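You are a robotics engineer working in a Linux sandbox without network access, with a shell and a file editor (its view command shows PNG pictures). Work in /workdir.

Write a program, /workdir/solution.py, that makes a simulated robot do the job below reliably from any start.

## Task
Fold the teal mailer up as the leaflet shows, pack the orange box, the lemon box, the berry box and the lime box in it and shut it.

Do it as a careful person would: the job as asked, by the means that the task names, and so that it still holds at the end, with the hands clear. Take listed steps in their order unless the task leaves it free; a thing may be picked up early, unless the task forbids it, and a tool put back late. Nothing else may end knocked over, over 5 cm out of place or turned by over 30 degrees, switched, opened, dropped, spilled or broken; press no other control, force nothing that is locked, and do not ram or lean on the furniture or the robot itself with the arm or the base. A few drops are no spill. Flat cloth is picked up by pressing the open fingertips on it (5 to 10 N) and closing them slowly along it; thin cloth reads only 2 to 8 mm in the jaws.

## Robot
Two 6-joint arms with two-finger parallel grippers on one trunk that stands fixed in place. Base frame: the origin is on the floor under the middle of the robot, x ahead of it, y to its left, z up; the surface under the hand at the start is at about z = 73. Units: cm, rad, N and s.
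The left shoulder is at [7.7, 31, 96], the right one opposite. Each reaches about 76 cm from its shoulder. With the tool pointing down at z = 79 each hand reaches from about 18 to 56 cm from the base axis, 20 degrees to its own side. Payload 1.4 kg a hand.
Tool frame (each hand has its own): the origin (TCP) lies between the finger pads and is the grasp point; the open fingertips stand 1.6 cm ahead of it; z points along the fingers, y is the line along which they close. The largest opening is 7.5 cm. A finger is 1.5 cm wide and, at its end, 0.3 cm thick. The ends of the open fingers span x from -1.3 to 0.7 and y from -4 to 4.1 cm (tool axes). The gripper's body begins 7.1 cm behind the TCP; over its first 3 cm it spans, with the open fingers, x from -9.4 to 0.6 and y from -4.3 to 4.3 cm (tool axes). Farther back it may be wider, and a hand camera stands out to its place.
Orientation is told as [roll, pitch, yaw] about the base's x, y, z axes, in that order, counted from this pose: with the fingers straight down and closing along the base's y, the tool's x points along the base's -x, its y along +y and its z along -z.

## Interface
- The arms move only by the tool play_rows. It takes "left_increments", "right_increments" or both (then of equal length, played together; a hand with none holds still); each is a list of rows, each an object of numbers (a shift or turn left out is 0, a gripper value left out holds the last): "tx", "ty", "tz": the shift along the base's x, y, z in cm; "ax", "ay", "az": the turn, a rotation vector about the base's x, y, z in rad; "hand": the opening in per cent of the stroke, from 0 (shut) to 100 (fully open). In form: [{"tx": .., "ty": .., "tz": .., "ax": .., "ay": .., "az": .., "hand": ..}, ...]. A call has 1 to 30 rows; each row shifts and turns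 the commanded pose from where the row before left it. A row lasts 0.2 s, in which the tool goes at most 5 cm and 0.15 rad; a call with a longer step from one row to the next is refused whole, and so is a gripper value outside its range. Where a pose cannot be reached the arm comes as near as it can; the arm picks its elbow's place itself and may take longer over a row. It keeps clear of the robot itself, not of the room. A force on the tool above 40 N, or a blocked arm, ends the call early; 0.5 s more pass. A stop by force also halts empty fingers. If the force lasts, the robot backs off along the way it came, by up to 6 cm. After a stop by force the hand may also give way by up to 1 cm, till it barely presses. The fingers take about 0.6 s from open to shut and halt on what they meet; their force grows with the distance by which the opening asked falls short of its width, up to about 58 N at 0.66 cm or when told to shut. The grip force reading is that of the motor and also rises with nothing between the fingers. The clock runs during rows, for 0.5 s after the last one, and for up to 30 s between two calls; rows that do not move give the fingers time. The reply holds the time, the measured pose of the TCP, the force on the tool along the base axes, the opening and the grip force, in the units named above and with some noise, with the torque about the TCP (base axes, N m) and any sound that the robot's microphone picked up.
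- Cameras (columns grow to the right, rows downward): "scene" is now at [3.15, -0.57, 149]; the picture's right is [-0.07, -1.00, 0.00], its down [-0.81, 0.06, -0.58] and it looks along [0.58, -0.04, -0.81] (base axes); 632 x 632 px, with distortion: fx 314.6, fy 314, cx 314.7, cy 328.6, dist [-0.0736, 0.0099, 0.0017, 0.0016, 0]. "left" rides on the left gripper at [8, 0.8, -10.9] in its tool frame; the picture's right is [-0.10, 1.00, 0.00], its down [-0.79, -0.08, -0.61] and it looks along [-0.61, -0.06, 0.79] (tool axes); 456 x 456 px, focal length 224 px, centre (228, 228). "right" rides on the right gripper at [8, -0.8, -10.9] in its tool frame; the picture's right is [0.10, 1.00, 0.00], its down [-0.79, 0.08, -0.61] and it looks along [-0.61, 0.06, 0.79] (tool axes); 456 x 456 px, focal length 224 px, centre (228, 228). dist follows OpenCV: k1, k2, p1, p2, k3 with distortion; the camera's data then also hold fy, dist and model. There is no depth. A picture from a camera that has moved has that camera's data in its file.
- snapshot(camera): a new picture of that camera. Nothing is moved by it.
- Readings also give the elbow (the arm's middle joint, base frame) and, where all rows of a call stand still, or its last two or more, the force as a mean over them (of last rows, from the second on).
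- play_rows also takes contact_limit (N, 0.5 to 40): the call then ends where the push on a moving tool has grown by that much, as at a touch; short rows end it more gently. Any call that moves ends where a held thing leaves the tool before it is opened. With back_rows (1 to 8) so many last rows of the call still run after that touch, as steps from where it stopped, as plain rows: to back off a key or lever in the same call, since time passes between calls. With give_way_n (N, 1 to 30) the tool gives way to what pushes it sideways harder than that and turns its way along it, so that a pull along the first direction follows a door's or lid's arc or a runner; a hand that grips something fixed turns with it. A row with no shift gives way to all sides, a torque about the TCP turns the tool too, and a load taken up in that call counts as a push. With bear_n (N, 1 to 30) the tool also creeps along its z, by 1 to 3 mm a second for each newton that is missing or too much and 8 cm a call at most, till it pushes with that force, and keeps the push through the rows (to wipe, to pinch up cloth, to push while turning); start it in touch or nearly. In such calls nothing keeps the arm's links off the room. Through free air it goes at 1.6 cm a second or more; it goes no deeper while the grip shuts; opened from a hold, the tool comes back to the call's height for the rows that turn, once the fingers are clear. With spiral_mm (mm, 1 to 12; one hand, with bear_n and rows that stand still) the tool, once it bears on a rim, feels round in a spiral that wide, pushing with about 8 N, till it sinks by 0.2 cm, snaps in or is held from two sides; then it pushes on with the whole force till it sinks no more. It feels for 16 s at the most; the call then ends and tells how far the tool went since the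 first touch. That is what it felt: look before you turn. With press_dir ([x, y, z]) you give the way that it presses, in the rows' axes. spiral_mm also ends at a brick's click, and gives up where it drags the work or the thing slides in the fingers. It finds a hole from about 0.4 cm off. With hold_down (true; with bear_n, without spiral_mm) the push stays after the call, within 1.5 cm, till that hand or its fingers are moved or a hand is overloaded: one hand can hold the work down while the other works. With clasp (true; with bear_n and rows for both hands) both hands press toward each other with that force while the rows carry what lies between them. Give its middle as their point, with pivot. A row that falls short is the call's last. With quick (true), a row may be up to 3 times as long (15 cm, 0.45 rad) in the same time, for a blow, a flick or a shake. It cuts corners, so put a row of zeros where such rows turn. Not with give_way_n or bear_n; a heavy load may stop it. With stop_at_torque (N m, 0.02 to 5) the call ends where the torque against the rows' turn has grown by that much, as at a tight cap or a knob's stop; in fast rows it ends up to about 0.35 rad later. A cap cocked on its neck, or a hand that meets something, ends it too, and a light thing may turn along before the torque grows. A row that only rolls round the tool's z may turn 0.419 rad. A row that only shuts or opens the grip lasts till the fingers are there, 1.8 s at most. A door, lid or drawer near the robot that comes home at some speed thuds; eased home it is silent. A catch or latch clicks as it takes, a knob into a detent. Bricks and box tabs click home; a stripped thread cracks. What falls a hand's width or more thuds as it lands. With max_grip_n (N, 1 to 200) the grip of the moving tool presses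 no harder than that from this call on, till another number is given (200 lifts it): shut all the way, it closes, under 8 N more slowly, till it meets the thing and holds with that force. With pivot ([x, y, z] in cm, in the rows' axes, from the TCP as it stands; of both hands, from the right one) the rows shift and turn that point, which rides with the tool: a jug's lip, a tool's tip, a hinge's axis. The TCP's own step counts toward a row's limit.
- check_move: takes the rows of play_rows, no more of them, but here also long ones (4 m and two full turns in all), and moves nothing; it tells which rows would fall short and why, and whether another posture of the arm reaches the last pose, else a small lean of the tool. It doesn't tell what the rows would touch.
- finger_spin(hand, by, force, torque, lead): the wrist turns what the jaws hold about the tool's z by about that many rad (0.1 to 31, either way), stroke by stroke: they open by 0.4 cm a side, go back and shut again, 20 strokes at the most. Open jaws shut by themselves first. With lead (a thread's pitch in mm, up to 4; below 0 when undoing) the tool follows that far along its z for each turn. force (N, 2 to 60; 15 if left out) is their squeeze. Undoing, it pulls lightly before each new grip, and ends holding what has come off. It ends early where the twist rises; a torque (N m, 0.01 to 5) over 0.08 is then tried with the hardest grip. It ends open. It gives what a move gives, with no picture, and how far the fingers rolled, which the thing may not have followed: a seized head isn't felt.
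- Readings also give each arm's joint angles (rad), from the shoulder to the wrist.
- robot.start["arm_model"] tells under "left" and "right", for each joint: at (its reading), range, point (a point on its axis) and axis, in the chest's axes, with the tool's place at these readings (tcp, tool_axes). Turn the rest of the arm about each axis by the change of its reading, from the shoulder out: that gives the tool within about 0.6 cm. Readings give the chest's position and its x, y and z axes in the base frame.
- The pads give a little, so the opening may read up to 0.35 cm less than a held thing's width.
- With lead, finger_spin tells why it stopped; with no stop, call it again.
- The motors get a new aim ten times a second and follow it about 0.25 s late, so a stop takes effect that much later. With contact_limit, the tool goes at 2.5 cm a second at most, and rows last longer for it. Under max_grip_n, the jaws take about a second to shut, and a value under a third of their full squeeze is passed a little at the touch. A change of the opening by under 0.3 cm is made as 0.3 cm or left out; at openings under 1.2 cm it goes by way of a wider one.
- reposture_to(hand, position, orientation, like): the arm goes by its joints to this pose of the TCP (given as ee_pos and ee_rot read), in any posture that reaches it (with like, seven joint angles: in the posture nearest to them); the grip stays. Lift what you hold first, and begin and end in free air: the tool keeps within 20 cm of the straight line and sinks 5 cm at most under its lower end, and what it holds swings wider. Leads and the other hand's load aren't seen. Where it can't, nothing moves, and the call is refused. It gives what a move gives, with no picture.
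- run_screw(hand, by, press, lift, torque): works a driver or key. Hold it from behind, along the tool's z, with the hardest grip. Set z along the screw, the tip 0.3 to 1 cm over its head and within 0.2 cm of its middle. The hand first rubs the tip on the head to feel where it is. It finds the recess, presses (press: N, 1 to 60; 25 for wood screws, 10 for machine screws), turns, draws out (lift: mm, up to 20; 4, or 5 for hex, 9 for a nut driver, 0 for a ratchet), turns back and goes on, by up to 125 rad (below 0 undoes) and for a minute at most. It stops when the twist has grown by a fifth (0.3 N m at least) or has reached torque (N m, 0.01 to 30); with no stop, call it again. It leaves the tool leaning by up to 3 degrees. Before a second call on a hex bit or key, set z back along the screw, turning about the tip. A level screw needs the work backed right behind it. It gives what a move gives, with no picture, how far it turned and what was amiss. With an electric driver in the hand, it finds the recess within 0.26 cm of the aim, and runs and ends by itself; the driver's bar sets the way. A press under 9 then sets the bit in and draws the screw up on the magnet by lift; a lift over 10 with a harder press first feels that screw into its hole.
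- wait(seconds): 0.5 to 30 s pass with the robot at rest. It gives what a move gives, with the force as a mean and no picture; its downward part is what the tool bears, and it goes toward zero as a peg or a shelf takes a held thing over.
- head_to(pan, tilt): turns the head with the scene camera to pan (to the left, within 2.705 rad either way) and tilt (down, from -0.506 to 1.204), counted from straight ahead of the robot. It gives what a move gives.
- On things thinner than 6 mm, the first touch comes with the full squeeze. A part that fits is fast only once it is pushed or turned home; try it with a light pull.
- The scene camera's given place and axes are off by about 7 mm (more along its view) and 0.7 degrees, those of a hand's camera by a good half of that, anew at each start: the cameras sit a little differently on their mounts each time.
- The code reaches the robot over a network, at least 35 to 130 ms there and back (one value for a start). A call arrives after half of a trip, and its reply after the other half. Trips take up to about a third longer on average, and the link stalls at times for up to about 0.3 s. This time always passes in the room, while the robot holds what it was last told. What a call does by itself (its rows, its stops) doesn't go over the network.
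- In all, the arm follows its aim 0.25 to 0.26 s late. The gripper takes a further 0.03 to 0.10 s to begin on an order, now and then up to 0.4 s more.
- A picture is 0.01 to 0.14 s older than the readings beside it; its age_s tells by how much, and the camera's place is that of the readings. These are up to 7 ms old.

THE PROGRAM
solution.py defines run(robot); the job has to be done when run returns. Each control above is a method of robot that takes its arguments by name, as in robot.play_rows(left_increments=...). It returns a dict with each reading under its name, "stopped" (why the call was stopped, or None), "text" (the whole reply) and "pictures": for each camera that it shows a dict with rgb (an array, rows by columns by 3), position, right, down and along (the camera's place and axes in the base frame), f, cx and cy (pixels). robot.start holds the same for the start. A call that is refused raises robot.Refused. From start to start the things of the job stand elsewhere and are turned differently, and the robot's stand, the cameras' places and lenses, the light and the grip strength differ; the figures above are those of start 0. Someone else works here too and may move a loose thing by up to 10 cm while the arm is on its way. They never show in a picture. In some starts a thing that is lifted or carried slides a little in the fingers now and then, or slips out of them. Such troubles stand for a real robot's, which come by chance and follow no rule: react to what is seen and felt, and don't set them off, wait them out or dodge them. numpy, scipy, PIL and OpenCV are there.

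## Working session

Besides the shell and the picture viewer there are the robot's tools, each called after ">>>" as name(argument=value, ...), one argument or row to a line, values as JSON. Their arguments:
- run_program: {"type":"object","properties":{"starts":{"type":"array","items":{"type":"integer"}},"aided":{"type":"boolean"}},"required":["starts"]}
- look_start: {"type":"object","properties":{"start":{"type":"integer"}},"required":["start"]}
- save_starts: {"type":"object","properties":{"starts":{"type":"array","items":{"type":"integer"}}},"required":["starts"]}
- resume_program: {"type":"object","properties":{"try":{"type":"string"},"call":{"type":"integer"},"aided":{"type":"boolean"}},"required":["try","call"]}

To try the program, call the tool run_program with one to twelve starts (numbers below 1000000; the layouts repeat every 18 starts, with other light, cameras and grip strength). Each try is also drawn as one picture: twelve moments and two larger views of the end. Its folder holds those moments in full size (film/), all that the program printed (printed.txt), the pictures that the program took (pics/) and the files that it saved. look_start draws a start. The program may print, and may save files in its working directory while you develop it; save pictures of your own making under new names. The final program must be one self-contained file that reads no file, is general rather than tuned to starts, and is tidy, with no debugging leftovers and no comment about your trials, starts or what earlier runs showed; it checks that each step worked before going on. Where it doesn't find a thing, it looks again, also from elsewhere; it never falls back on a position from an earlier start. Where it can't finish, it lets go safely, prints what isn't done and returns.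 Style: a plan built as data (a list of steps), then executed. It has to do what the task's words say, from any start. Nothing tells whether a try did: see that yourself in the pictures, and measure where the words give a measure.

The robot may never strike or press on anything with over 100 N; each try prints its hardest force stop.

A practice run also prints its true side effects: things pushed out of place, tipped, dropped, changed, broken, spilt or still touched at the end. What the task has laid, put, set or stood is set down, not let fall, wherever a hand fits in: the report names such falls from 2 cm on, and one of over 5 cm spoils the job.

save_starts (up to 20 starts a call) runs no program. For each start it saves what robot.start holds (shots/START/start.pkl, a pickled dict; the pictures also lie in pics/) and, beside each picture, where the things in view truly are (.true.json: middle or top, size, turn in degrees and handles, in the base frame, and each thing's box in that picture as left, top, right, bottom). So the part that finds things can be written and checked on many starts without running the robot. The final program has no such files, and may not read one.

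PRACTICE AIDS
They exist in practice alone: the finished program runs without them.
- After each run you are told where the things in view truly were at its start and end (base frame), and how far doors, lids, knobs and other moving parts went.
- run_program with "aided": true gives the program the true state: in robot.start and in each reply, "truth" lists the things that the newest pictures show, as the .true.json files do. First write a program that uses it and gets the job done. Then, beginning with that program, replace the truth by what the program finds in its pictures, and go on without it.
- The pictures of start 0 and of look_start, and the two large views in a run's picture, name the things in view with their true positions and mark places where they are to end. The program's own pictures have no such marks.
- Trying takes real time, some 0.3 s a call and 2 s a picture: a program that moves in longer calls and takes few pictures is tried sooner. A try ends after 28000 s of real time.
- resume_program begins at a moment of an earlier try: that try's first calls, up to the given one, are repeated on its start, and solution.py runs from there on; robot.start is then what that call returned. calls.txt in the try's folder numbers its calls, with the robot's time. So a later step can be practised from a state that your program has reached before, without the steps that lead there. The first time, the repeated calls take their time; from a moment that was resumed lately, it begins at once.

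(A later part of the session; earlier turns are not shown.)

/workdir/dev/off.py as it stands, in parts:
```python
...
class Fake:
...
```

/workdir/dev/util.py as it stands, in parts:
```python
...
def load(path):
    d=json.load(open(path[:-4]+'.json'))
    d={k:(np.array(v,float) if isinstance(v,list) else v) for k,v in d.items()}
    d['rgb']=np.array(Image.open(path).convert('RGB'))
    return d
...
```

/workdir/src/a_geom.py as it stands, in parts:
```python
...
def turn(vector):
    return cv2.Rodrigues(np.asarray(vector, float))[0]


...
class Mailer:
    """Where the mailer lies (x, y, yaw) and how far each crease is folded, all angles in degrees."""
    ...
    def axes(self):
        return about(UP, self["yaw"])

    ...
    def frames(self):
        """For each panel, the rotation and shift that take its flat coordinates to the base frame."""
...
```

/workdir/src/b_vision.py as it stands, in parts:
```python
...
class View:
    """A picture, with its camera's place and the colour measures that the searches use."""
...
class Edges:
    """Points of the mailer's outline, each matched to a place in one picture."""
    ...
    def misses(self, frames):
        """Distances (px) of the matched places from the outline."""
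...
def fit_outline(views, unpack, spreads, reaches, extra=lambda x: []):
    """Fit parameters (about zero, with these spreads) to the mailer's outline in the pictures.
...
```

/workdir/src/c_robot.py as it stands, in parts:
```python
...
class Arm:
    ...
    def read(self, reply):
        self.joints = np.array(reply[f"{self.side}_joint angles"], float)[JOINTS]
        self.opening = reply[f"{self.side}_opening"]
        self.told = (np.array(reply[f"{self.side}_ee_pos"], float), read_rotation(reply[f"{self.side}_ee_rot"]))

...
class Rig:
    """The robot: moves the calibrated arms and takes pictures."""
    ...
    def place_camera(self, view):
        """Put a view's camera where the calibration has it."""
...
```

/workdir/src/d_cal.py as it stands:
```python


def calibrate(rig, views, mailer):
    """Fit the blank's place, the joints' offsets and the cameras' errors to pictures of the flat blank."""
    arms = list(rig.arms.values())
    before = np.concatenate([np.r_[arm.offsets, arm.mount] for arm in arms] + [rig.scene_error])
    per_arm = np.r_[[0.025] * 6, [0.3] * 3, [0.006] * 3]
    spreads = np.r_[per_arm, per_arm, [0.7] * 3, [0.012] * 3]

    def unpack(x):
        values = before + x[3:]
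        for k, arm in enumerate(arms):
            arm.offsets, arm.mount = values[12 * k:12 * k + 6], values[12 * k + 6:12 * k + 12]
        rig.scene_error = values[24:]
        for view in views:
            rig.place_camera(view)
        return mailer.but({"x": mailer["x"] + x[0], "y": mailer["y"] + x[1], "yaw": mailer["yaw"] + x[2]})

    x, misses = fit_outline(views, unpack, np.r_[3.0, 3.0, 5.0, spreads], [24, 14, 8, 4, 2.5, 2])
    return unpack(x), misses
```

>>> run_program(
  starts=[5,21],
  aided=true,
)

```text
start 5: the program ran to its end; ended at 182 s after 154 calls; force stops 0; side effects: none; picture: runs/014_start5/film.png
truly, at the start (base frame, cm): teal mailer middle [37.2, 0.6, 73.1], turned -57.0 degrees; orange box middle [46.4, 32.7, 73.9], turned 145.0 degrees; teal mailer inside top [37.6, 0.8, 73.2], turned -57.0 degrees; lemon box middle [54.5, -17.8, 73.9], turned -93.0 degrees; berry box middle [61.9, 18.7, 73.9], turned -51.0 degrees; lime box middle [52.3, -29.8, 73.9], turned 125.0 degrees; teal mailer left outer wall middle [31.4, 9.7, 73.1], turned to -0.0 degrees (shut 90.0, open 0.0); teal mailer left wall top middle [29.9, 12.0, 73.1], turned to -0.0 degrees (shut 90.0, open 0.0); teal mailer left inner wall middle [28.5, 14.3, 73.1], turned to -0.0 degrees (shut 90.0, open 0.0); teal mailer left back ear middle [37.9, 13.1, 73.1], turned to 0.0 degrees (shut 90.0, open 0.0); teal mailer left front ear middle [25.7, 5.3, 73.1], turned to -0.0 degrees (shut 90.0, open 0.0); teal mailer back wall middle [43.5, 4.6, 73.1], turned to -0.0 degrees (shut 90.0, open 0.0); teal mailer front wall middle [31.0, -3.3, 73.1], turned to 0.0 degrees (shut 90.0, open 0.0); teal mailer left lid wing middle [44.7, 16.4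, 73.1], turned to 0.0 degrees (shut 90.0, open 0.0); flask cup middle [47.5, -60.0, 89.6], turned -90.0 degrees; teal mailer lid middle [49.6, 8.5, 73.1], turned to -0.0 degrees (shut 90.0, open 0.0)
truly, at the end (base frame, cm): teal mailer middle [37.2, 0.6, 73.1], turned -57.0 degrees; orange box middle [46.4, 32.7, 73.9], turned 145.0 degrees; teal mailer inside top [37.6, 0.8, 73.2], turned -57.0 degrees; lemon box middle [54.5, -17.8, 73.9], turned -93.0 degrees; berry box middle [61.9, 18.7, 73.9], turned -51.0 degrees; lime box middle [52.3, -29.8, 73.9], turned 125.0 degrees; teal mailer left inner wall middle [28.5, 14.2, 73.1], turned to -0.0 degrees (shut 90.0, open 0.0); teal mailer left wall top middle [30.0, 12.0, 73.1], turned to -0.0 degrees (shut 90.0, open 0.0); teal mailer left outer wall middle [31.4, 9.7, 73.1], turned to 0.0 degrees (shut 90.0, open 0.0); teal mailer right front ear middle [36.6, -11.8, 73.1], turned to 0.1 degrees (shut 90.0, open 0.0); teal mailer left back ear middle [37.9, 13.0, 73.1], turned to 0.0 degrees (shut 90.0, open 0.0); teal mailer left front ear middle [25.7, 5.2, 73.1], turned to 0.0 degrees (shut 90.0, open 0.0); teal mailer left lid wing middle [44.7, 16.4, 73.1], turned to -0.0 degrees (shut 90.0, open 0.0); teal mailer front wall middle [31.0, -3.4, 73.1], turned to 0.1 degrees (shut 90.0, open 0.0); teal mailer right inner wall middle [46.0, -13.1, 73.1], turned to -0.0 degrees (shut 90.0, open 0.0); teal mailer right wall top middle [44.5, -10.8, 73.1], turned to -0.0 degrees (shut 90.0, open 0.0)
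truly, parts that move: teal mailer left outer wall turns from 90 (shut) to 0 (open) degrees: -0 at the start, -0 to -0 on the way, 0 at the end; teal mailer left wall top turns from 90 (shut) to 0 (open) degrees: -0 at the start, -0 to -0 on the way, -0 at the end; teal mailer left inner wall turns from 90 (shut) to 0 (open) degrees: -0 at the start, -0 to -0 on the way, -0 at the end; teal mailer left back ear turns from 90 (shut) to 0 (open) degrees: 0 at the start, 0 to 0 on the way, 0 at the end; teal mailer left front ear turns from 90 (shut) to 0 (open) degrees: -0 at the start, -0 to -0 on the way, 0 at the end; teal mailer back wall turns from 90 (shut) to 0 (open) degrees: -0 at the start, -0 to 0.1 on the way, 0 at the end; teal mailer front wall turns from 90 (shut) to 0 (open) degrees: 0 at the start, 0 to 0.1 on the way, 0.1 at the end; teal mailer left lid wing turns from 90 (shut) to 0 (open) degrees: 0 at the start, 0 to 0 on the way, -0 at the end

start 21: the program crashed; ended at 104 s after 78 calls; force stops 0; side effects: none; picture: runs/014_start21/film.png
truly, at the start (base frame, cm): teal mailer middle [43.3, -1.9, 73.1], turned -56.0 degrees; orange box middle [56.4, 30.5, 73.9], turned -11.0 degrees; teal mailer inside top [43.6, -1.7, 73.2], turned -56.0 degrees; lemon box middle [47.3, -26.7, 73.9], turned -168.0 degrees; berry box middle [69.2, 22.3, 73.9], turned 143.0 degrees; lime box middle [60.7, -21.5, 73.9], turned -82.0 degrees; teal mailer left inner wall middle [34.2, 11.5, 73.1], turned to -0.0 degrees (shut 90.0, open 0.0); teal mailer left wall top middle [35.7, 9.3, 73.1], turned to -0.0 degrees (shut 90.0, open 0.0); teal mailer left outer wall middle [37.2, 7.1, 73.1], turned to -0.0 degrees (shut 90.0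, open 0.0); teal mailer left back ear middle [43.6, 10.6, 73.1], turned to 0.0 degrees (shut 90.0, open 0.0); teal mailer left front ear middle [31.6, 2.5, 73.1], turned to -0.0 degrees (shut 90.0, open 0.0); teal mailer left lid wing middle [50.4, 14.1, 73.1], turned to 0.0 degrees (shut 90.0, open 0.0); teal mailer back wall middle [49.4, 2.3, 73.1], turned to -0.0 degrees (shut 90.0, open 0.0); teal mailer front wall middle [37.2, -6.0, 73.1], turned to 0.0 degrees (shut 90.0, open 0.0); teal mailer lid middle [55.4, 6.3, 73.1], turned to -0.0 degrees (shut 90.0, open 0.0); flask cup middle [52.5, -60.0, 89.6], turned -90.0 degrees
truly, at the end (base frame, cm): teal mailer middle [43.3, -1.9, 73.1], turned -56.0 degrees; orange box middle [56.4, 30.5, 73.9], turned -11.0 degrees; teal mailer inside top [43.6, -1.7, 73.2], turned -56.0 degrees; lemon box middle [47.3, -26.7, 73.9], turned -168.0 degrees; berry box middle [69.2, 22.3, 73.9], turned 143.0 degrees; lime box middle [60.7, -21.5, 73.9], turned -82.0 degrees; teal mailer left inner wall middle [34.2, 11.5, 73.1], turned to -0.0 degrees (shut 90.0, open 0.0); teal mailer left wall top middle [35.7, 9.3, 73.1], turned to -0.0 degrees (shut 90.0, open 0.0); teal mailer right front ear middle [43.0, -14.3, 73.1], turned to 0.0 degrees (shut 90.0, open 0.0); teal mailer left outer wall middle [37.2, 7.1, 73.1], turned to 0.0 degrees (shut 90.0, open 0.0); teal mailer front wall middle [37.2, -6.0, 73.1], turned to 0.0 degrees (shut 90.0, open 0.0); teal mailer left back ear middle [43.6, 10.6, 73.1], turned to 0.0 degrees (shut 90.0, open 0.0); teal mailer left front ear middle [31.6, 2.5, 73.1], turned to 0.0 degrees (shut 90.0, open 0.0); teal mailer left lid wing middle [50.4, 14.1, 73.1], turned to 0.0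 degrees (shut 90.0, open 0.0); teal mailer right outer wall middle [49.3, -10.8, 73.1], turned to 0.0 degrees (shut 90.0, open 0.0); teal mailer right wall top middle [50.8, -13.1, 73.1], turned to -0.0 degrees (shut 90.0, open 0.0)
truly, parts that move: teal mailer left inner wall turns from 90 (shut) to 0 (open) degrees: -0 at the start, -0 to -0 on the way, -0 at the end; teal mailer left wall top turns from 90 (shut) to 0 (open) degrees: -0 at the start, -0 to -0 on the way, -0 at the end; teal mailer left outer wall turns from 90 (shut) to 0 (open) degrees: -0 at the start, -0 to -0 on the way, 0 at the end; teal mailer left back ear turns from 90 (shut) to 0 (open) degrees: 0 at the start, 0 to 0 on the way, 0 at the end; teal mailer left front ear turns from 90 (shut) to 0 (open) degrees: -0 at the start, -0 to -0 on the way, 0 at the end; teal mailer left lid wing turns from 90 (shut) to 0 (open) degrees: 0 at the start, 0 to 0 on the way, 0 at the end; teal mailer back wall turns from 90 (shut) to 0 (open) degrees: -0 at the start, -0 to -0 on the way, 0 at the end; teal mailer front wall turns from 90 (shut) to 0 (open) degrees: 0 at the start, 0 to 0 on the way, 0 at the end
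Traceback (most recent call last):
  File "solution.py", line 697, in run
    rig.move(h,Stance(m,h,-90).at([5,0,16],pace=None))
    ~~~~~~~~^^^^^^^^^^^^^^^^^^^^^^^^^^^^^^^^^^^^^^^^^^
  File "solution.py", line 485, in move
    self.move_both({side: poses}, **options)
    ~~~~~~~~~~~~~~^^^^^^^^^^^^^^^^^^^^^^^^^^
  File "solution.py", line 491, in move_both
    self.play({side: self.arms[side].track(poses) for side, poses in paths.items()}, **options)
                     ~~~~~~~~~~~~~~~~~~~~~^^^^^^^
  File "solution.py", line 417, in track
    first, joints = joints, self.reach(pose)
                            ~~~~~~~~~~^^^^^^
  File "solution.py", line 433, in reach
    raise Trouble(f"the {self.side} hand cannot reach {pose.tip.round(1)}")
<run_path>.Trouble: the right hand cannot reach [46.8 -5.1 89. ]
```

```bash
cd /workdir && ls -la runs/014_start5/*.pkl && cat > /tmp/p.py <<'E'
exec(open('/workdir/dev/off.py').read())
S=pickle.load(open('shots/5/start.pkl','rb')); rig=Rig(Fake(S))
D=pickle.load(open('runs/014_start5/data.pkl','rb'))
T=Mailer({'x':37.2,'y':.6,'yaw':-57.0})
rig.arms['left'].offsets=np.radians([0.3,-.4,.2,-2.8,-.2,1.5]); rig.arms['right'].offsets=np.radians([-.7,.3,.1,-1.7,-.5,0])
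out=[]
for d in D:
    v=View(d['h'],d['pic'],d['q']); rig.place_camera(v); p0,R0=v.position.copy(),v.axes.copy()
    def un(x):
        v.position,v.axes=p0+x[:3],turn(x[3:])@R0; return T
    x,mm=fit_outline([v],un,np.r_[[1.5]*3,[.05]*3],[30,18,10,5,2.5,2,2]); un(x)
    E=Edges(v,T,2); fr=T.frames(); r0=E.misses(fr); J=[]
    for k in range(6):
        dx=np.zeros(6); dx[k]=1e-3; un(x+dx); J.append((E.misses(fr)-r0)/1e-3)
    un(x); J=np.array(J).T; J=J[abs(r0)<1]
    out.append(dict(h=d['h'],tag=d['tag'],q=d['q'],prev=d['prev'],F=d['F'],read=d['read'],told=v.told,p=v.position,R=v.axes,H=J.T@J,n=len(J),med=np.median(abs(r0))))
print([(o['n'],round(float(o['med']),2)) for o in out])
pickle.dump(out,open('/tmp/pnp.pkl','wb'))
E
python /tmp/p.py
```

```text
-rw-r--r-- 1 agent agent 42478928 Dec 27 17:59 runs/014_start5/data.pkl
[(189, 0.11), (211, 0.11), (188, 0.12), (146, 0.09), (183, 0.09), (97, 0.1), (174, 0.08), (120, 0.09), (204, 0.15), (190, 0.19), (168, 0.13), (174, 0.12), (177, 0.09), (159, 0.18), (166, 0.09), (152, 0.12), (119, 0.08), (201, 0.14), (135, 0.1), (144, 0.21), (131, 0.08), (143, 0.15), (78, 0.08), (75, 0.08), (76, 0.06), (76, 0.09), (99, 0.07), (91, 0.08), (92, 0.09), (92, 0.07), (132, 0.12), (131, 0.12), (133, 0.17), (131, 0.14), (168, 0.1), (145, 0.18), (149, 0.14), (119, 0.14), (117, 0.17), (112, 0.08), (147, 0.14), (140, 0.16), (91, 0.12), (115, 0.21), (185, 0.18), (154, 0.14), (152, 0.12), (172, 0.11), (174, 0.1), (161, 0.15), (158, 0.08), (148, 0.15), (190, 0.12), (182, 0.12), (156, 0.11), (176, 0.09), (98, 0.17), (86, 0.15), (84, 0.15), (85, 0.14), (96, 0.09), (91, 0.09), (91, 0.1), (90, 0.1), (130, 0.13), (117, 0.13), (119, 0.11), (121, 0.1)]
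```

```bash
cd /workdir; ls; ls src dev; wc -l src/* dev/*.py; cat src/a_geom.py src/b_vision.py
```

```text
__pycache__
dev
pics
runs
shots
solution.py
src
start0
dev:
an2.py
cal0.py
dbg.py
dims.py
e1.py
e2.py
e3.py
e4.py
e5.py
e6.py
e7.py
fit0.py
job.py
lib0.py
mk.sh
off.py
t_find.py
util.py

src:
a_geom.py
b_vision.py
c_robot.py
d_cal.py
e_job.py
  176 src/a_geom.py
  153 src/b_vision.py
  217 src/c_robot.py
   20 src/d_cal.py
   58 src/e_job.py
   28 dev/an2.py
   29 dev/cal0.py
   64 dev/dbg.py
   15 dev/dims.py
   25 dev/e1.py
   30 dev/e2.py
   20 dev/e3.py
   28 dev/e4.py
   36 dev/e5.py
   32 dev/e6.py
   22 dev/e7.py
   72 dev/fit0.py
   37 dev/job.py
   63 dev/lib0.py
  102 dev/off.py
   18 dev/t_find.py
   20 dev/util.py
 1265 total
import cv2
import numpy as np
from scipy.ndimage import map_coordinates
from scipy.optimize import least_squares
from scipy.spatial.transform import Rotation

SIDES = {"left": -1, "right": 1}        # sign of each hand's side along the mailer's length
TABLE_Z = 73.0
UP = np.array([0.0, 0.0, 1.0])


class Trouble(Exception):
    """A step could not be done."""


# ---------------------------------------------------------------- geometry

def turn(vector):
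    return cv2.Rodrigues(np.asarray(vector, float))[0]


def turn_vector(matrix):
    return Rotation.from_matrix(matrix).as_rotvec()


def about(axis, degrees):
    return turn(np.asarray(axis, float) * np.radians(degrees))


def unit(vector):
    vector = np.asarray(vector, float)
    return vector / np.linalg.norm(vector, axis=-1, keepdims=True)


def wrap(degrees, period=360.0):
    return (degrees + period / 2) % period - period / 2


FINGERS_DOWN = np.diag([-1.0, 1.0, -1.0])


def read_rotation(angles):
    return Rotation.from_euler("xyz", angles).as_matrix() @ FINGERS_DOWN


# ---------------------------------------------------------------- the mailer
# Flat coordinates (cm): u along the floor's length, v toward the lid, w out of the inner face.

CARD = 0.16
WALL = 5.0              # height of the walls
HALF_V = 4.89           # creases of the front and back wall
EAR_U = 8.05            # creases of the ears
SIDE_U = 8.28           # creases of the outer side walls
LID_U = 7.46            # creases of the lid's wings
LID = 9.58              # depth of the lid


def _panels():
    """name: (parent, point on the crease, crease axis, outline), parents first."""
    def both(half):
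        return half + [(-u, v) for u, v in reversed(half)]

    notch = [(1.1 * np.cos(a), -9.9 + 1.05 * np.sin(a)) for a in np.radians([70, 35, 0])]
    panels = {
        "floor": (None, (0, 0), (1, 0), both([(SIDE_U, -HALF_V), (SIDE_U, HALF_V)])),
        "front": ("floor", (0, -HALF_V), (-1, 0), both(notch + [(EAR_U, -9.9), (EAR_U, -HALF_V)])),
        "back": ("floor", (0, HALF_V), (1, 0), both([(EAR_U, HALF_V), (EAR_U, 9.89)])),
        "lid": ("back", (0, 9.89), (1, 0), both([(LID_U, 9.89), (LID_U, 19.47)])),
        "tuck": ("lid", (0, 19.47), (1, 0),
                 both([(7.0, 19.47), (7.0, 22.0), (6.75, 22.95), (6.0, 23.7), (5.0, 23.95)])),
    }
    ear = [(EAR_U, 5.08), (12.15, 5.08), (12.5, 5.45), (12.5, 8.05), (10.2, 9.6), (EAR_U, 9.72)]
    right = {
        "front ear": ("front", EAR_U, [(u, -v) for u, v in reversed(ear)]),
        "back ear": ("back", EAR_U, ear),
        "outer": ("floor", SIDE_U, [(SIDE_U, -4.9), (13.29, -4.9), (13.29, 4.9), (SIDE_U, 4.9)]),
        "rim": ("{} outer", 13.29, [(13.29, -4.65), (13.76, -4.65), (13.76, 4.65), (13.29, 4.65)]),
        "inner": ("{} rim", 13.76, [(13.76, -4.62), (18.58, -4.32), (18.58, 4.32), (13.76, 4.62)]),
        "wing": ("lid", LID_U, [(LID_U, 10.0), (8.7, 10.5), (9.7, 11.3), (10.7, 12.5),
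                                (11.58, 14.1), (11.58, 17.6), (LID_U, 19.0)]),
    }
    for side, s in SIDES.items():
        for name, (parent, crease, outline) in right.items():
            outline = [(s * u, v) for u, v in outline][::s]
            panels[f"{side} {name}"] = (parent.format(side), (s * crease, 0), (0, -s), outline)
    return {name: (parent, np.r_[point, 0.0], np.r_[axis, 0.0], np.c_[outline, np.zeros(len(outline))])
            for name, (parent, point, axis, outline) in panels.items()}


PANELS = _panels()


class Mailer:
    """Where the mailer lies (x, y, yaw) and how far each crease is folded, all angles in degrees."""

    def __init__(self, values):
        self.values = {name: 0.0 for name in PANELS if name != "floor"} | values

    def __getitem__(self, key):
        return self.values[key]

    def but(self, changes):
        return Mailer(self.values | changes)

    @property
    def axes(self):
        return about(UP, self["yaw"])

    @property
    def origin(self):
        return np.array([self["x"], self["y"], TABLE_Z])

    def place(self, point):
        """From the mailer's axes (u, v, height over the table) to the base frame."""
        return np.asarray(point, float) @ self.axes.T + self.origin

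    def local(self, point):
        return (np.asarray(point, float) - self.origin) @ self.axes

    def frames(self):
        """For each panel, the rotation and shift that take its flat coordinates to the base frame."""
        frames = {"floor": (self.axes, self.origin + UP * CARD / 2)}
        for name, (parent, point, axis, _) in PANELS.items():
            if parent:
                rot, shift = frames[parent]
                fold = about(axis, self[name])
                frames[name] = (rot @ fold, shift + rot @ (point - fold @ point))
        return frames

    def outlines(self):
        return {name: PANELS[name][3] @ rot.T + shift for name, (rot, shift) in self.frames().items()}


# ---------------------------------------------------------------- arm kinematics

JOINTS = [0, 1, 3, 4, 5, 6]


class Chain:
    """The six joints of one arm."""

    def __init__(self, start, side):
        model = start["arm_model"][side]
        chest = np.array(start["chest position"], float)
        self.zero = np.array(model["at"])[JOINTS]
        self.limits = np.array(model["range"])[JOINTS]
        self.points = np.array(model["point"])[JOINTS] + chest
        self.axes = unit(np.array(model["axis"])[JOINTS])
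        self.tcp = np.array(model["tcp"]) + chest
        self.tool = Rotation.from_matrix(np.array(model["tool_axes"]).T).as_matrix()

    def links(self, q):
        """The TCP, the tool's axes, and a point and the direction of each joint's axis."""
        rot, shift, points, axes = np.eye(3), np.zeros(3), [], []
        for point, axis, angle in zip(self.points, self.axes, q - self.zero):
            points.append(rot @ point + shift)
            axes.append(rot @ axis)
            step = turn(axis * angle)
            shift = shift + rot @ (point - step @ point)
            rot = rot @ step
        return rot @ self.tcp + shift, rot @ self.tool, np.array(points), np.array(axes)

    def pose(self, q):
        return self.links(q)[:2]

    def solve(self, position, rotation, q, lever=20.0):
        """Joint angles near q for a pose, and by how much (cm) they miss it."""
        for _ in range(60):
            tcp, tool, points, axes = self.links(q)
            miss = np.r_[position - tcp, lever * cv2.Rodrigues(rotation @ tool.T)[0].ravel()]
            if np.linalg.norm(miss) < 0.005:
                break
            jac = np.vstack([np.cross(axes, tcp - points).T, lever * axes.T])
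            step = np.linalg.solve(jac.T @ jac + 0.5 * np.eye(6), jac.T @ miss)
            q = q + step * min(1.0, 0.4 / np.abs(step).max())
        return q, np.linalg.norm(miss)


# ---------------------------------------------------------------- pictures

class View:
    """A picture, with its camera's place and the colour measures that the searches use."""

    def __init__(self, camera, picture, joints=None):
        self.camera, self.joints, self.rgb = camera, joints, picture["rgb"]
        self.position = np.array(picture["position"], float)
        axes = np.array([picture["right"], picture["down"], picture["along"]], float).T
        self.axes = Rotation.from_matrix(axes).as_matrix()
        self.told = (self.position, self.axes)
        self.focal = np.array([picture["f"], picture.get("fy", picture["f"])], float)
        self.centre = np.array([picture["cx"], picture["cy"]], float)
        self.dist = np.array(picture.get("dist", np.zeros(5)), float)
        self.smooth = cv2.GaussianBlur(self.rgb.astype(np.float32), (0, 0), 0.7)
        red, green, blue = np.moveaxis(self.smooth + 4, 2, 0)
        self.cyan = np.minimum(np.log(green / red), np.log(blue / red))
        self.yellow = np.minimum(np.log(green / blue), np.log(red / blue))
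        self.contrast = blue - red

    def project(self, points):
        local = (np.asarray(points, float) - self.position) @ self.axes
        depth = np.maximum(local[..., 2], 1e-3)
        x, y = np.clip(local[..., 0] / depth, -1.5, 1.5), np.clip(local[..., 1] / depth, -1.5, 1.5)
        k1, k2, p1, p2, k3 = self.dist
        r2 = x * x + y * y
        gain = 1 + r2 * (k1 + r2 * (k2 + r2 * k3))
        bent = np.stack([x * gain + 2 * p1 * x * y + p2 * (r2 + 2 * x * x),
                         y * gain + p1 * (r2 + 2 * y * y) + 2 * p2 * x * y], -1)
        return bent * self.focal + self.centre

    def sample(self, image, pixels, outside=0.0):
        return map_coordinates(image, [pixels[..., 1], pixels[..., 0]], order=1, cval=outside)

    def from_above(self, image, xs, ys, z):
        """The image as it would look on the level plane z, rows along xs and columns along ys."""
        grid = np.stack(np.broadcast_arrays(xs[:, None], ys[None, :], z), -1)
        pixels = self.project(grid).astype(np.float32)
        return cv2.remap(image, pixels[..., 0], pixels[..., 1], cv2.INTER_LINEAR)


TEAL, WOOD = 0.33, 0.28         # least cyan of the mailer, least yellow of the table


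def find_blank(view):
    """The flat blank's rough place in a scene picture, and the share of it that shows as teal."""
    cell, reach = 0.5, 26
    xs, ys = np.arange(-10, 95, cell), np.arange(-60, 60, cell)
    teal = view.from_above((view.cyan > TEAL).astype(np.float32), xs, ys, TABLE_Z)
    wood = view.from_above((view.yellow > WOOD).astype(np.float32), xs, ys, TABLE_Z)
    size = int(2 * reach / cell) + 1
    best = (-np.inf, None)
    for yaw in range(-180, 180, 4):
        shape = np.zeros((size, size), np.uint8)
        for outline in Mailer({"x": reach, "y": reach, "yaw": yaw}).outlines().values():
            cv2.fillPoly(shape, [np.round(outline[:, 1::-1] / cell).astype(np.int32)], 1)
        rim = cv2.dilate(shape, np.ones((9, 9))) - shape
        score = (cv2.matchTemplate(teal - wood, shape.astype(np.float32), cv2.TM_CCORR)
                 - cv2.matchTemplate(teal, rim.astype(np.float32), cv2.TM_CCORR)) / shape.sum()
        i, j = np.unravel_index(score.argmax(), score.shape)
        if score[i, j] > best[0]:
            best = (score[i, j], Mailer({"x": xs[i] + reach, "y": ys[j] + reach, "yaw": float(yaw)}))
    return best[1], best[0]


def _edge_points(spacing=0.45):
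    """For each panel, points along its outline and the outward direction there."""
    result = {}
    for name, (_, _, _, outline) in PANELS.items():
        points, outward = [], []
        for a, b in zip(outline, np.roll(outline, -1, 0)):
            length = np.linalg.norm(b - a)
            if length > 0.9:
                for t in np.linspace(0.35 / length, 1 - 0.35 / length, int(length / spacing)):
                    points.append(a + t * (b - a))
                    outward.append(np.cross(b - a, UP) / length)
        result[name] = (np.array(points), np.array(outward))
    return result


EDGES = _edge_points()


class Edges:
    """Points of the mailer's outline, each matched to a place in one picture."""

    def __init__(self, view, mailer, reach):
        self.view = view
        frames = mailer.frames()
        cover = np.zeros(view.cyan.shape, np.uint8)
        for outline in mailer.outlines().values():
            if ((outline - view.position) @ view.axes[:, 2]).min() > 1:
                cv2.fillPoly(cover, [np.round(view.project(outline) * 16).astype(np.int32)], 1, shift=4)
        self.matches = {}
        steps = np.arange(-reach - 2.5, reach + 2.6, 0.5)
        for name, (flat, outward) in EDGES.items():
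            rot, shift = frames[name]
            points = flat @ rot.T + shift
            pixels = view.project(points)
            along = view.project(points + 0.05 * np.cross(UP, outward) @ rot.T) - pixels
            normal = unit(along[:, ::-1] * [1, -1] + 1e-9)
            normal *= np.sign(((view.project(points + 0.05 * outward @ rot.T) - pixels) * normal).sum(1))[:, None]
            face = np.sign(((view.project(points + 0.05 * rot[:, 2]) - pixels) * normal).sum(1))
            flat = flat + face[:, None] * UP * CARD / 2
            pixels = view.project(flat @ rot.T + shift)
            free = sum(view.sample(cover, pixels + k * normal, 1) for k in (2.5, 4.0)) == 0
            line = pixels[:, None] + steps[:, None] * normal[:, None]
            cyan, yellow, contrast = (view.sample(image, line) for image in (view.cyan, view.yellow, view.contrast))
            drop = contrast[:, 4:-6] - contrast[:, 6:-4]
            peak = (drop >= contrast[:, 3:-7] - contrast[:, 5:-5]) & (drop > contrast[:, 5:-5] - contrast[:, 7:-3])
            found = peak & (cyan[:, :-10] > TEAL) & (yellow[:, 10:] > WOOD) & (drop > 0.2 * (contrast[:, :-10] - contrast[:, 10:]))
            pick = np.where(found, np.abs(steps[5:-5]), np.inf).argmin(1)
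            keep = free & found.any(1) & ((points - view.position) @ view.axes[:, 2] > 3)
            if keep.any():
                window = np.take_along_axis(contrast, pick[:, None] + np.arange(1, 10), 1)
                weight = np.maximum(-np.diff(window, axis=1), 0) ** 2 + 1e-9
                offset = steps[pick + 5] + weight @ np.arange(-1.75, 1.8, 0.5) / weight.sum(1)
                self.matches[name] = (flat[keep], (pixels + offset[:, None] * normal)[keep], normal[keep])

    def misses(self, frames):
        """Distances (px) of the matched places from the outline."""
        if not self.matches:
            return np.zeros(0)
        points = np.vstack([flat @ frames[name][0].T + frames[name][1] for name, (flat, _, _) in self.matches.items()])
        pixels, normals = (np.vstack([match[k] for match in self.matches.values()]) for k in (1, 2))
        return ((self.view.project(points) - pixels) * normals).sum(1)


def soften(misses, scale):
    """Residuals whose squares sum to a Cauchy loss."""
    return np.sign(misses) * np.sqrt(np.log1p((misses / scale) ** 2))


def fit_outline(views, unpack, spreads, reaches, extra=lambda x: []):
    """Fit parameters (about zero, with these spreads) to the mailer's outline in the pictures.

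    unpack(x) places the views' cameras and returns the mailer. Gives x and each view's misses.
    """
    x = np.zeros(len(spreads))
    for reach in reaches:
        mailer = unpack(x)
        edges = [Edges(view, mailer, reach) for view in views]
        scale = max(0.6, reach / 5)

        def residuals(x):
            frames = unpack(x).frames()
            return np.concatenate([0.6 * soften(e.misses(frames), scale) for e in edges] + [x / spreads, extra(x)])

        x = least_squares(residuals, x, x_scale=spreads, max_nfev=6).x
    frames = unpack(x).frames()
    return x, [e.misses(frames) for e in edges]
```

```bash
cd /workdir; cat src/c_robot.py src/d_cal.py src/e_job.py
```

```text
# ---------------------------------------------------------------- the arms

TIP = np.array([0.0, 0.0, 1.6])                 # end of the shut fingers, tool frame
STROKE = 7.5
STIFFNESS = np.array([80.0, 70.0, 80.0, 10.0, 10.0, 10.0])              # N m / rad
FRICTION = np.array([0.004, 0.014, 0.0125, 0.009, 0.007, 0.0065])       # rad that a joint trails by
SAG = np.array([0.0, -0.005, 0.003, 0.003, 0.0, 0.0])
MIDDLE = np.array([0.6, 0.6, 1.6, 0.9, 1.57, 0.0])                      # a posture to start searches from


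class Pose:
    """Where the fingertip is to be, the tool's axes, and the force (N) and torque (N cm) it is to exert there.

    pace is the way (cm) per row on the straight line to this pose; with None the joints swing straight there.
    """

    def __init__(self, tip, axes, force=(0, 0, 0), opening=None, pace=2.0):
        self.tip, self.axes, self.opening, self.pace = np.array(tip, float), axes, opening, pace
        self.force = np.r_[force, np.zeros(6 - len(force))]

    def shifted(self, shift, force=(0, 0, 0), opening=None, pace=2.0):
        return Pose(self.tip + shift, self.axes, force, opening, pace)

    def toward(self, other, share):
        axes = turn(share * turn_vector(other.axes @ self.axes.T)) @ self.axes
        return Pose(self.tip + share * (other.tip - self.tip), axes,
                    self.force + share * (other.force - self.force), other.opening)

    def rows_to(self, other, pace):
        """How many rows the way to another pose takes."""
        angle = np.linalg.norm(turn_vector(other.axes @ self.axes.T))
        return max(np.linalg.norm(other.tip - self.tip) / pace, angle / min(0.13, 0.04 + 0.045 * pace),
                   np.linalg.norm(other.force[:3] - self.force[:3]) / 8)


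class Arm:
    """One arm: its calibration, its readings and what it was last told."""

    def __init__(self, start, side):
        self.side, self.chain = side, Chain(start, side)
        self.offsets, self.mount = np.zeros(6), np.zeros(6)
        self.read(start)
        self.forget_aim()

    def read(self, reply):
        self.joints = np.array(reply[f"{self.side}_joint angles"], float)[JOINTS]
        self.opening = reply[f"{self.side}_opening"]
        self.told = (np.array(reply[f"{self.side}_ee_pos"], float), read_rotation(reply[f"{self.side}_ee_rot"]))

    def forget_aim(self):
        """Take the arm's present place for its aim, as the robot does after a stop."""
        self.aim = self.told
        self.wanted, self.lead, self.trim = self.joints.copy(), np.zeros(6), np.zeros(6)
        self.force = np.zeros(6)

    def pose_at(self, joints):
        tcp, axes = self.chain.pose(joints + self.offsets)
        return Pose(tcp + axes @ TIP, axes)

    @property
    def pose(self):
        return self.pose_at(self.joints)

    @property
    def goal(self):
        return self.pose_at(self.wanted).shifted(0, self.force)

    def solve(self, pose, near=None, margin=0.03):
        """The joint readings for a pose, or None where it is out of reach."""
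        seed = MIDDLE if near is None else near + self.offsets
        q, miss = self.chain.solve(pose.tip - pose.axes @ TIP, pose.axes, seed)
        q = q - self.offsets
        low, high = self.chain.limits.T
        inside = (q > low + margin).all() and (q < high - margin).all() and q[2] > 0.35 + margin
        return q if miss < 0.05 and inside else None

    def tip_jacobian(self, joints):
        tcp, tool, points, axes = self.chain.links(joints + self.offsets)
        return np.c_[np.cross(axes, tcp + tool @ TIP - points), axes].T

    def track(self, poses):
        """(joints, force, opening) for each row of the way through the poses."""
        rows, last, joints = [], self.goal, self.wanted
        for pose in poses:
            if pose.pace is None:
                first, joints = joints, self.reach(pose)
                way = [self.pose_at(first + k / 8 * (joints - first)) for k in range(9)]
                count = 1 + int(8 * max(a.rows_to(b, 4.0) for a, b in zip(way, way[1:])))
                rows += [(first + k / count * (joints - first), pose.force, pose.opening) for k in range(1, count + 1)]
            else:
                count = 1 + int(last.rows_to(pose, pose.pace))
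                for k in range(1, count + 1):
                    between = last.toward(pose, k / count)
                    joints = self.reach(between, joints)
                    rows.append((joints, between.force, between.opening))
            last = pose
        return rows

    def reach(self, pose, near=None):
        joints = self.solve(pose, near, margin=0.0)
        if joints is None:
            raise Trouble(f"the {self.side} hand cannot reach {pose.tip.round(1)}")
        return joints

    def advance(self, joints, force):
        """Move the aim so that the joints come to these angles against friction and a force; gives the step."""
        self.lead = np.clip(self.lead + 3 * (joints - self.wanted), -FRICTION, FRICTION)
        self.wanted, self.force = joints, force
        bend = self.tip_jacobian(joints).T @ force / 100 / STIFFNESS
        low, high = self.chain.limits.T
        aim = self.chain.pose(np.clip(joints + self.lead + self.trim + bend - SAG, low + 0.01, high - 0.01))
        step = np.r_[aim[0] - self.aim[0], turn_vector(aim[1] @ self.aim[1].T)]
        self.aim = aim
        return step


class Rig:
    """The robot: moves the calibrated arms and takes pictures."""

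    def __init__(self, robot):
        self.robot = robot
        self.arms = {side: Arm(robot.start, side) for side in SIDES}
        self.scene_error = np.zeros(6)
        self.reply = robot.start

    def take(self, reply):
        self.reply = reply
        for arm in self.arms.values():
            arm.read(reply)

    def play(self, tracks, **options):
        """Play rows of (joints, force, opening), for one arm or for both at once."""
        count = max(len(rows) for rows in tracks.values())
        played = {side: [] for side in tracks}
        for k in range(count):
            rows = {side: rows[min(k, len(rows) - 1)] for side, rows in tracks.items()}
            steps = {side: self.arms[side].advance(*row[:2]) for side, row in rows.items()}
            parts = 1 + int(max(max(np.linalg.norm(s[:3]) / 4.9, np.linalg.norm(s[3:]) / 0.148) for s in steps.values()))
            for side, step in steps.items():
                row = dict(zip(("tx", "ty", "tz", "ax", "ay", "az"), map(float, step / parts)))
                if rows[side][2] is not None:
                    row["hand"] = float(np.clip(100 * rows[side][2] / STROKE, 0, 100))
                played[side] += [row] * parts
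        for first in range(0, max(map(len, played.values())), 30):
            reply = self.robot.play_rows(
                **{f"{side}_increments": rows[first:first + 30] for side, rows in played.items()}, **options)
            self.take(reply)
            if reply["stopped"] or "out of reach" in reply["text"]:
                for side in tracks:
                    self.arms[side].forget_aim()
                raise Trouble(f"a move was cut short: {reply['stopped'] or 'out of reach'}")

    def move(self, side, *poses, **options):
        self.move_both({side: poses}, **options)

    def move_both(self, paths, **options):
        for side, poses in paths.items():
            if poses[0].pace is None:
                self.arms[side].trim = np.zeros(6)
        self.play({side: self.arms[side].track(poses) for side, poses in paths.items()}, **options)

    def settle(self, *sides, within=0.12, tries=3):
        """Take out what the free hands still miss their goals by."""
        for _ in range(tries):
            arms = [self.arms[side] for side in sides]
            arms = [arm for arm in arms if np.linalg.norm(arm.pose.tip - arm.goal.tip) > within]
            if not arms:
                return
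            for arm in arms:
                miss = arm.wanted - arm.joints
                moving = np.abs(miss) > 0.0015
                arm.trim = np.where(moving, arm.trim + miss * 0.8, arm.trim)
                arm.lead = np.where(moving & (miss * arm.lead < 0), 0.6 * FRICTION * np.sign(miss), arm.lead)
            self.play({arm.side: [(arm.wanted, arm.force, None)] for arm in arms})

    def look(self, camera):
        picture = self.robot.snapshot(camera=camera)["pictures"][camera]
        view = View(camera, picture, None if camera == "scene" else self.arms[camera].joints)
        self.place_camera(view)
        return view

    def place_camera(self, view):
        """Put a view's camera where the calibration has it."""
        position, axes = view.told
        if view.camera == "scene":
            view.position, view.axes = position + self.scene_error[:3], turn(self.scene_error[3:]) @ axes
            return
        arm = self.arms[view.camera]
        told_tcp, told_tool = arm.chain.pose(view.joints)
        tcp, tool = arm.chain.pose(view.joints + arm.offsets)
        view.position = tcp + tool @ (told_tool.T @ (position - told_tcp) + arm.mount[:3])
        view.axes = tool @ turn(arm.mount[3:]) @ told_tool.T @ axes


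def tool_axes(yaw, pitch=0.0, lean=0.0, toward=0.0):
    """Fingers down with the camera on the side `yaw`, that side dipped by `pitch`, then leaned to point `toward`."""
    side = about(UP, toward) @ [1.0, 0.0, 0.0]
    return about(np.cross(side, UP), lean) @ about(UP, yaw) @ about([0, 1, 0], pitch) @ np.diag([1.0, -1.0, -1.0])


class Stance:
    """A way to hold a hand at the mailer. Places and angles are written for the right hand, mirrored for the left."""

    def __init__(self, mailer, side, yaw=0.0, pitch=0.0, lean=0.0, toward=90.0):
        sign, axes = SIDES[side], tool_axes(yaw, pitch, lean, toward)
        self.origin, self.frame = mailer.origin, mailer.axes * [sign, 1, 1]
        self.axes = self.frame @ axes * [1, sign, 1]
        self.corner = 0.55 * np.clip(pitch / 10, -1, 1) * self.axes[:, 0]      # the fingertip's lower corner
        self.across = -self.frame @ axes[:, 1]

    def at(self, point, force=(0, 0, 0), opening=None, pace=2.0, finger=0.0):
        """The pose with the fingertip, or a finger that far along the jaws' line, at a point (u, v, height)."""
        lever, force = self.corner + finger * self.across, self.frame @ np.asarray(force, float)
        return Pose(self.origin + self.frame @ np.asarray(point, float) - lever, self.axes,
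                    np.r_[force, np.cross(lever, force)], opening, pace)


def calibrate(rig, views, mailer):
    """Fit the blank's place, the joints' offsets and the cameras' errors to pictures of the flat blank."""
    arms = list(rig.arms.values())
    before = np.concatenate([np.r_[arm.offsets, arm.mount] for arm in arms] + [rig.scene_error])
    per_arm = np.r_[[0.025] * 6, [0.3] * 3, [0.006] * 3]
    spreads = np.r_[per_arm, per_arm, [0.7] * 3, [0.012] * 3]

    def unpack(x):
        values = before + x[3:]
        for k, arm in enumerate(arms):
            arm.offsets, arm.mount = values[12 * k:12 * k + 6], values[12 * k + 6:12 * k + 12]
        rig.scene_error = values[24:]
        for view in views:
            rig.place_camera(view)
        return mailer.but({"x": mailer["x"] + x[0], "y": mailer["y"] + x[1], "yaw": mailer["yaw"] + x[2]})

    x, misses = fit_outline(views, unpack, np.r_[3.0, 3.0, 5.0, spreads], [24, 14, 8, 4, 2.5, 2])
    return unpack(x), misses


# ---------------------------------------------------------------- the job

OTHER = {"left": "right", "right": "left"}
SPRING = 28.0           # degrees that a crease springs back by


def outside(mailer, side, panel, u, v, clear=0.4):
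    """A point off a panel's outer face and the direction into that face, as the hand on that side sees them."""
    rot, shift = mailer.frames()[panel]
    mirror = np.array([SIDES[side], 1, 1])
    point = mailer.local(rot @ (np.array([u, v, -clear]) * mirror) + shift)
    return point * mirror, rot[:, 2] @ mailer.axes * mirror


class Job:
    def __init__(self, robot):
        self.rig = Rig(robot)
        self.mailer = None

    def note(self, *what):
        pass

    def rest_pose(self, side):
        return Pose([26, -26 * SIDES[side], 90], tool_axes(-110 * SIDES[side]), opening=0, pace=None)

    def rest(self, *sides):
        self.rig.move_both({side: [self.rest_pose(side)] for side in sides})

    def pinch_up(self, side, panel, u, edge, pitch, clear):
        """Prise a flat wall up: one finger stands on the card, the other carries the wall's edge round it."""
        rig, arm, way = self.rig, self.rig.arms[side], np.sign(edge)
        level = Stance(self.mailer, side, 0, pitch, -1.2, 90 * way)
        middle = np.array([u, edge + way * (clear - STROKE / 2), 0.1])
        rig.move(side, level.at(middle + 6 * UP, opening=STROKE, pace=None), level.at(middle + 0.7 * UP))
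        rig.settle(side)
        gap = STROKE - clear - 0.6
        rig.move(side, level.at(middle, -2 * UP, pace=0.3), level.at(middle, -6 * UP),
                 level.at(middle, -6 * UP, gap), level.at(middle, -6 * UP), level.at(middle, -24 * UP))
        self.note("closed", panel)
        rig.move(side, level.at(middle, -24 * UP, 0), max_grip_n=9)
        self.note("squeezed", panel)
        half = way * (arm.opening + 0.3) / 2
        anchor = middle - [0, half, 0]
        path = []
        for roll in range(0, 54, 2):
            pose = Stance(self.mailer, side, 0, pitch, roll, 90 * way).at(anchor, -18 * UP, finger=-half)
            if arm.solve(pose, margin=0.1) is None:
                break
            path.append(pose)
        for k in range(0, len(path), 5):
            rig.move(side, *path[k:k + 5])
            self.note("rolled", panel)
        back = path[len(path) // 2].axes
        rig.move(side, path[-1].shifted(0, path[-1].force, STROKE), path[-1].shifted(0, path[-1].force),
                 path[-1].shifted(0.5 * UP), Pose(path[-1].tip + 6 * UP, back), max_grip_n=200)
        self.note("let go", panel)
```

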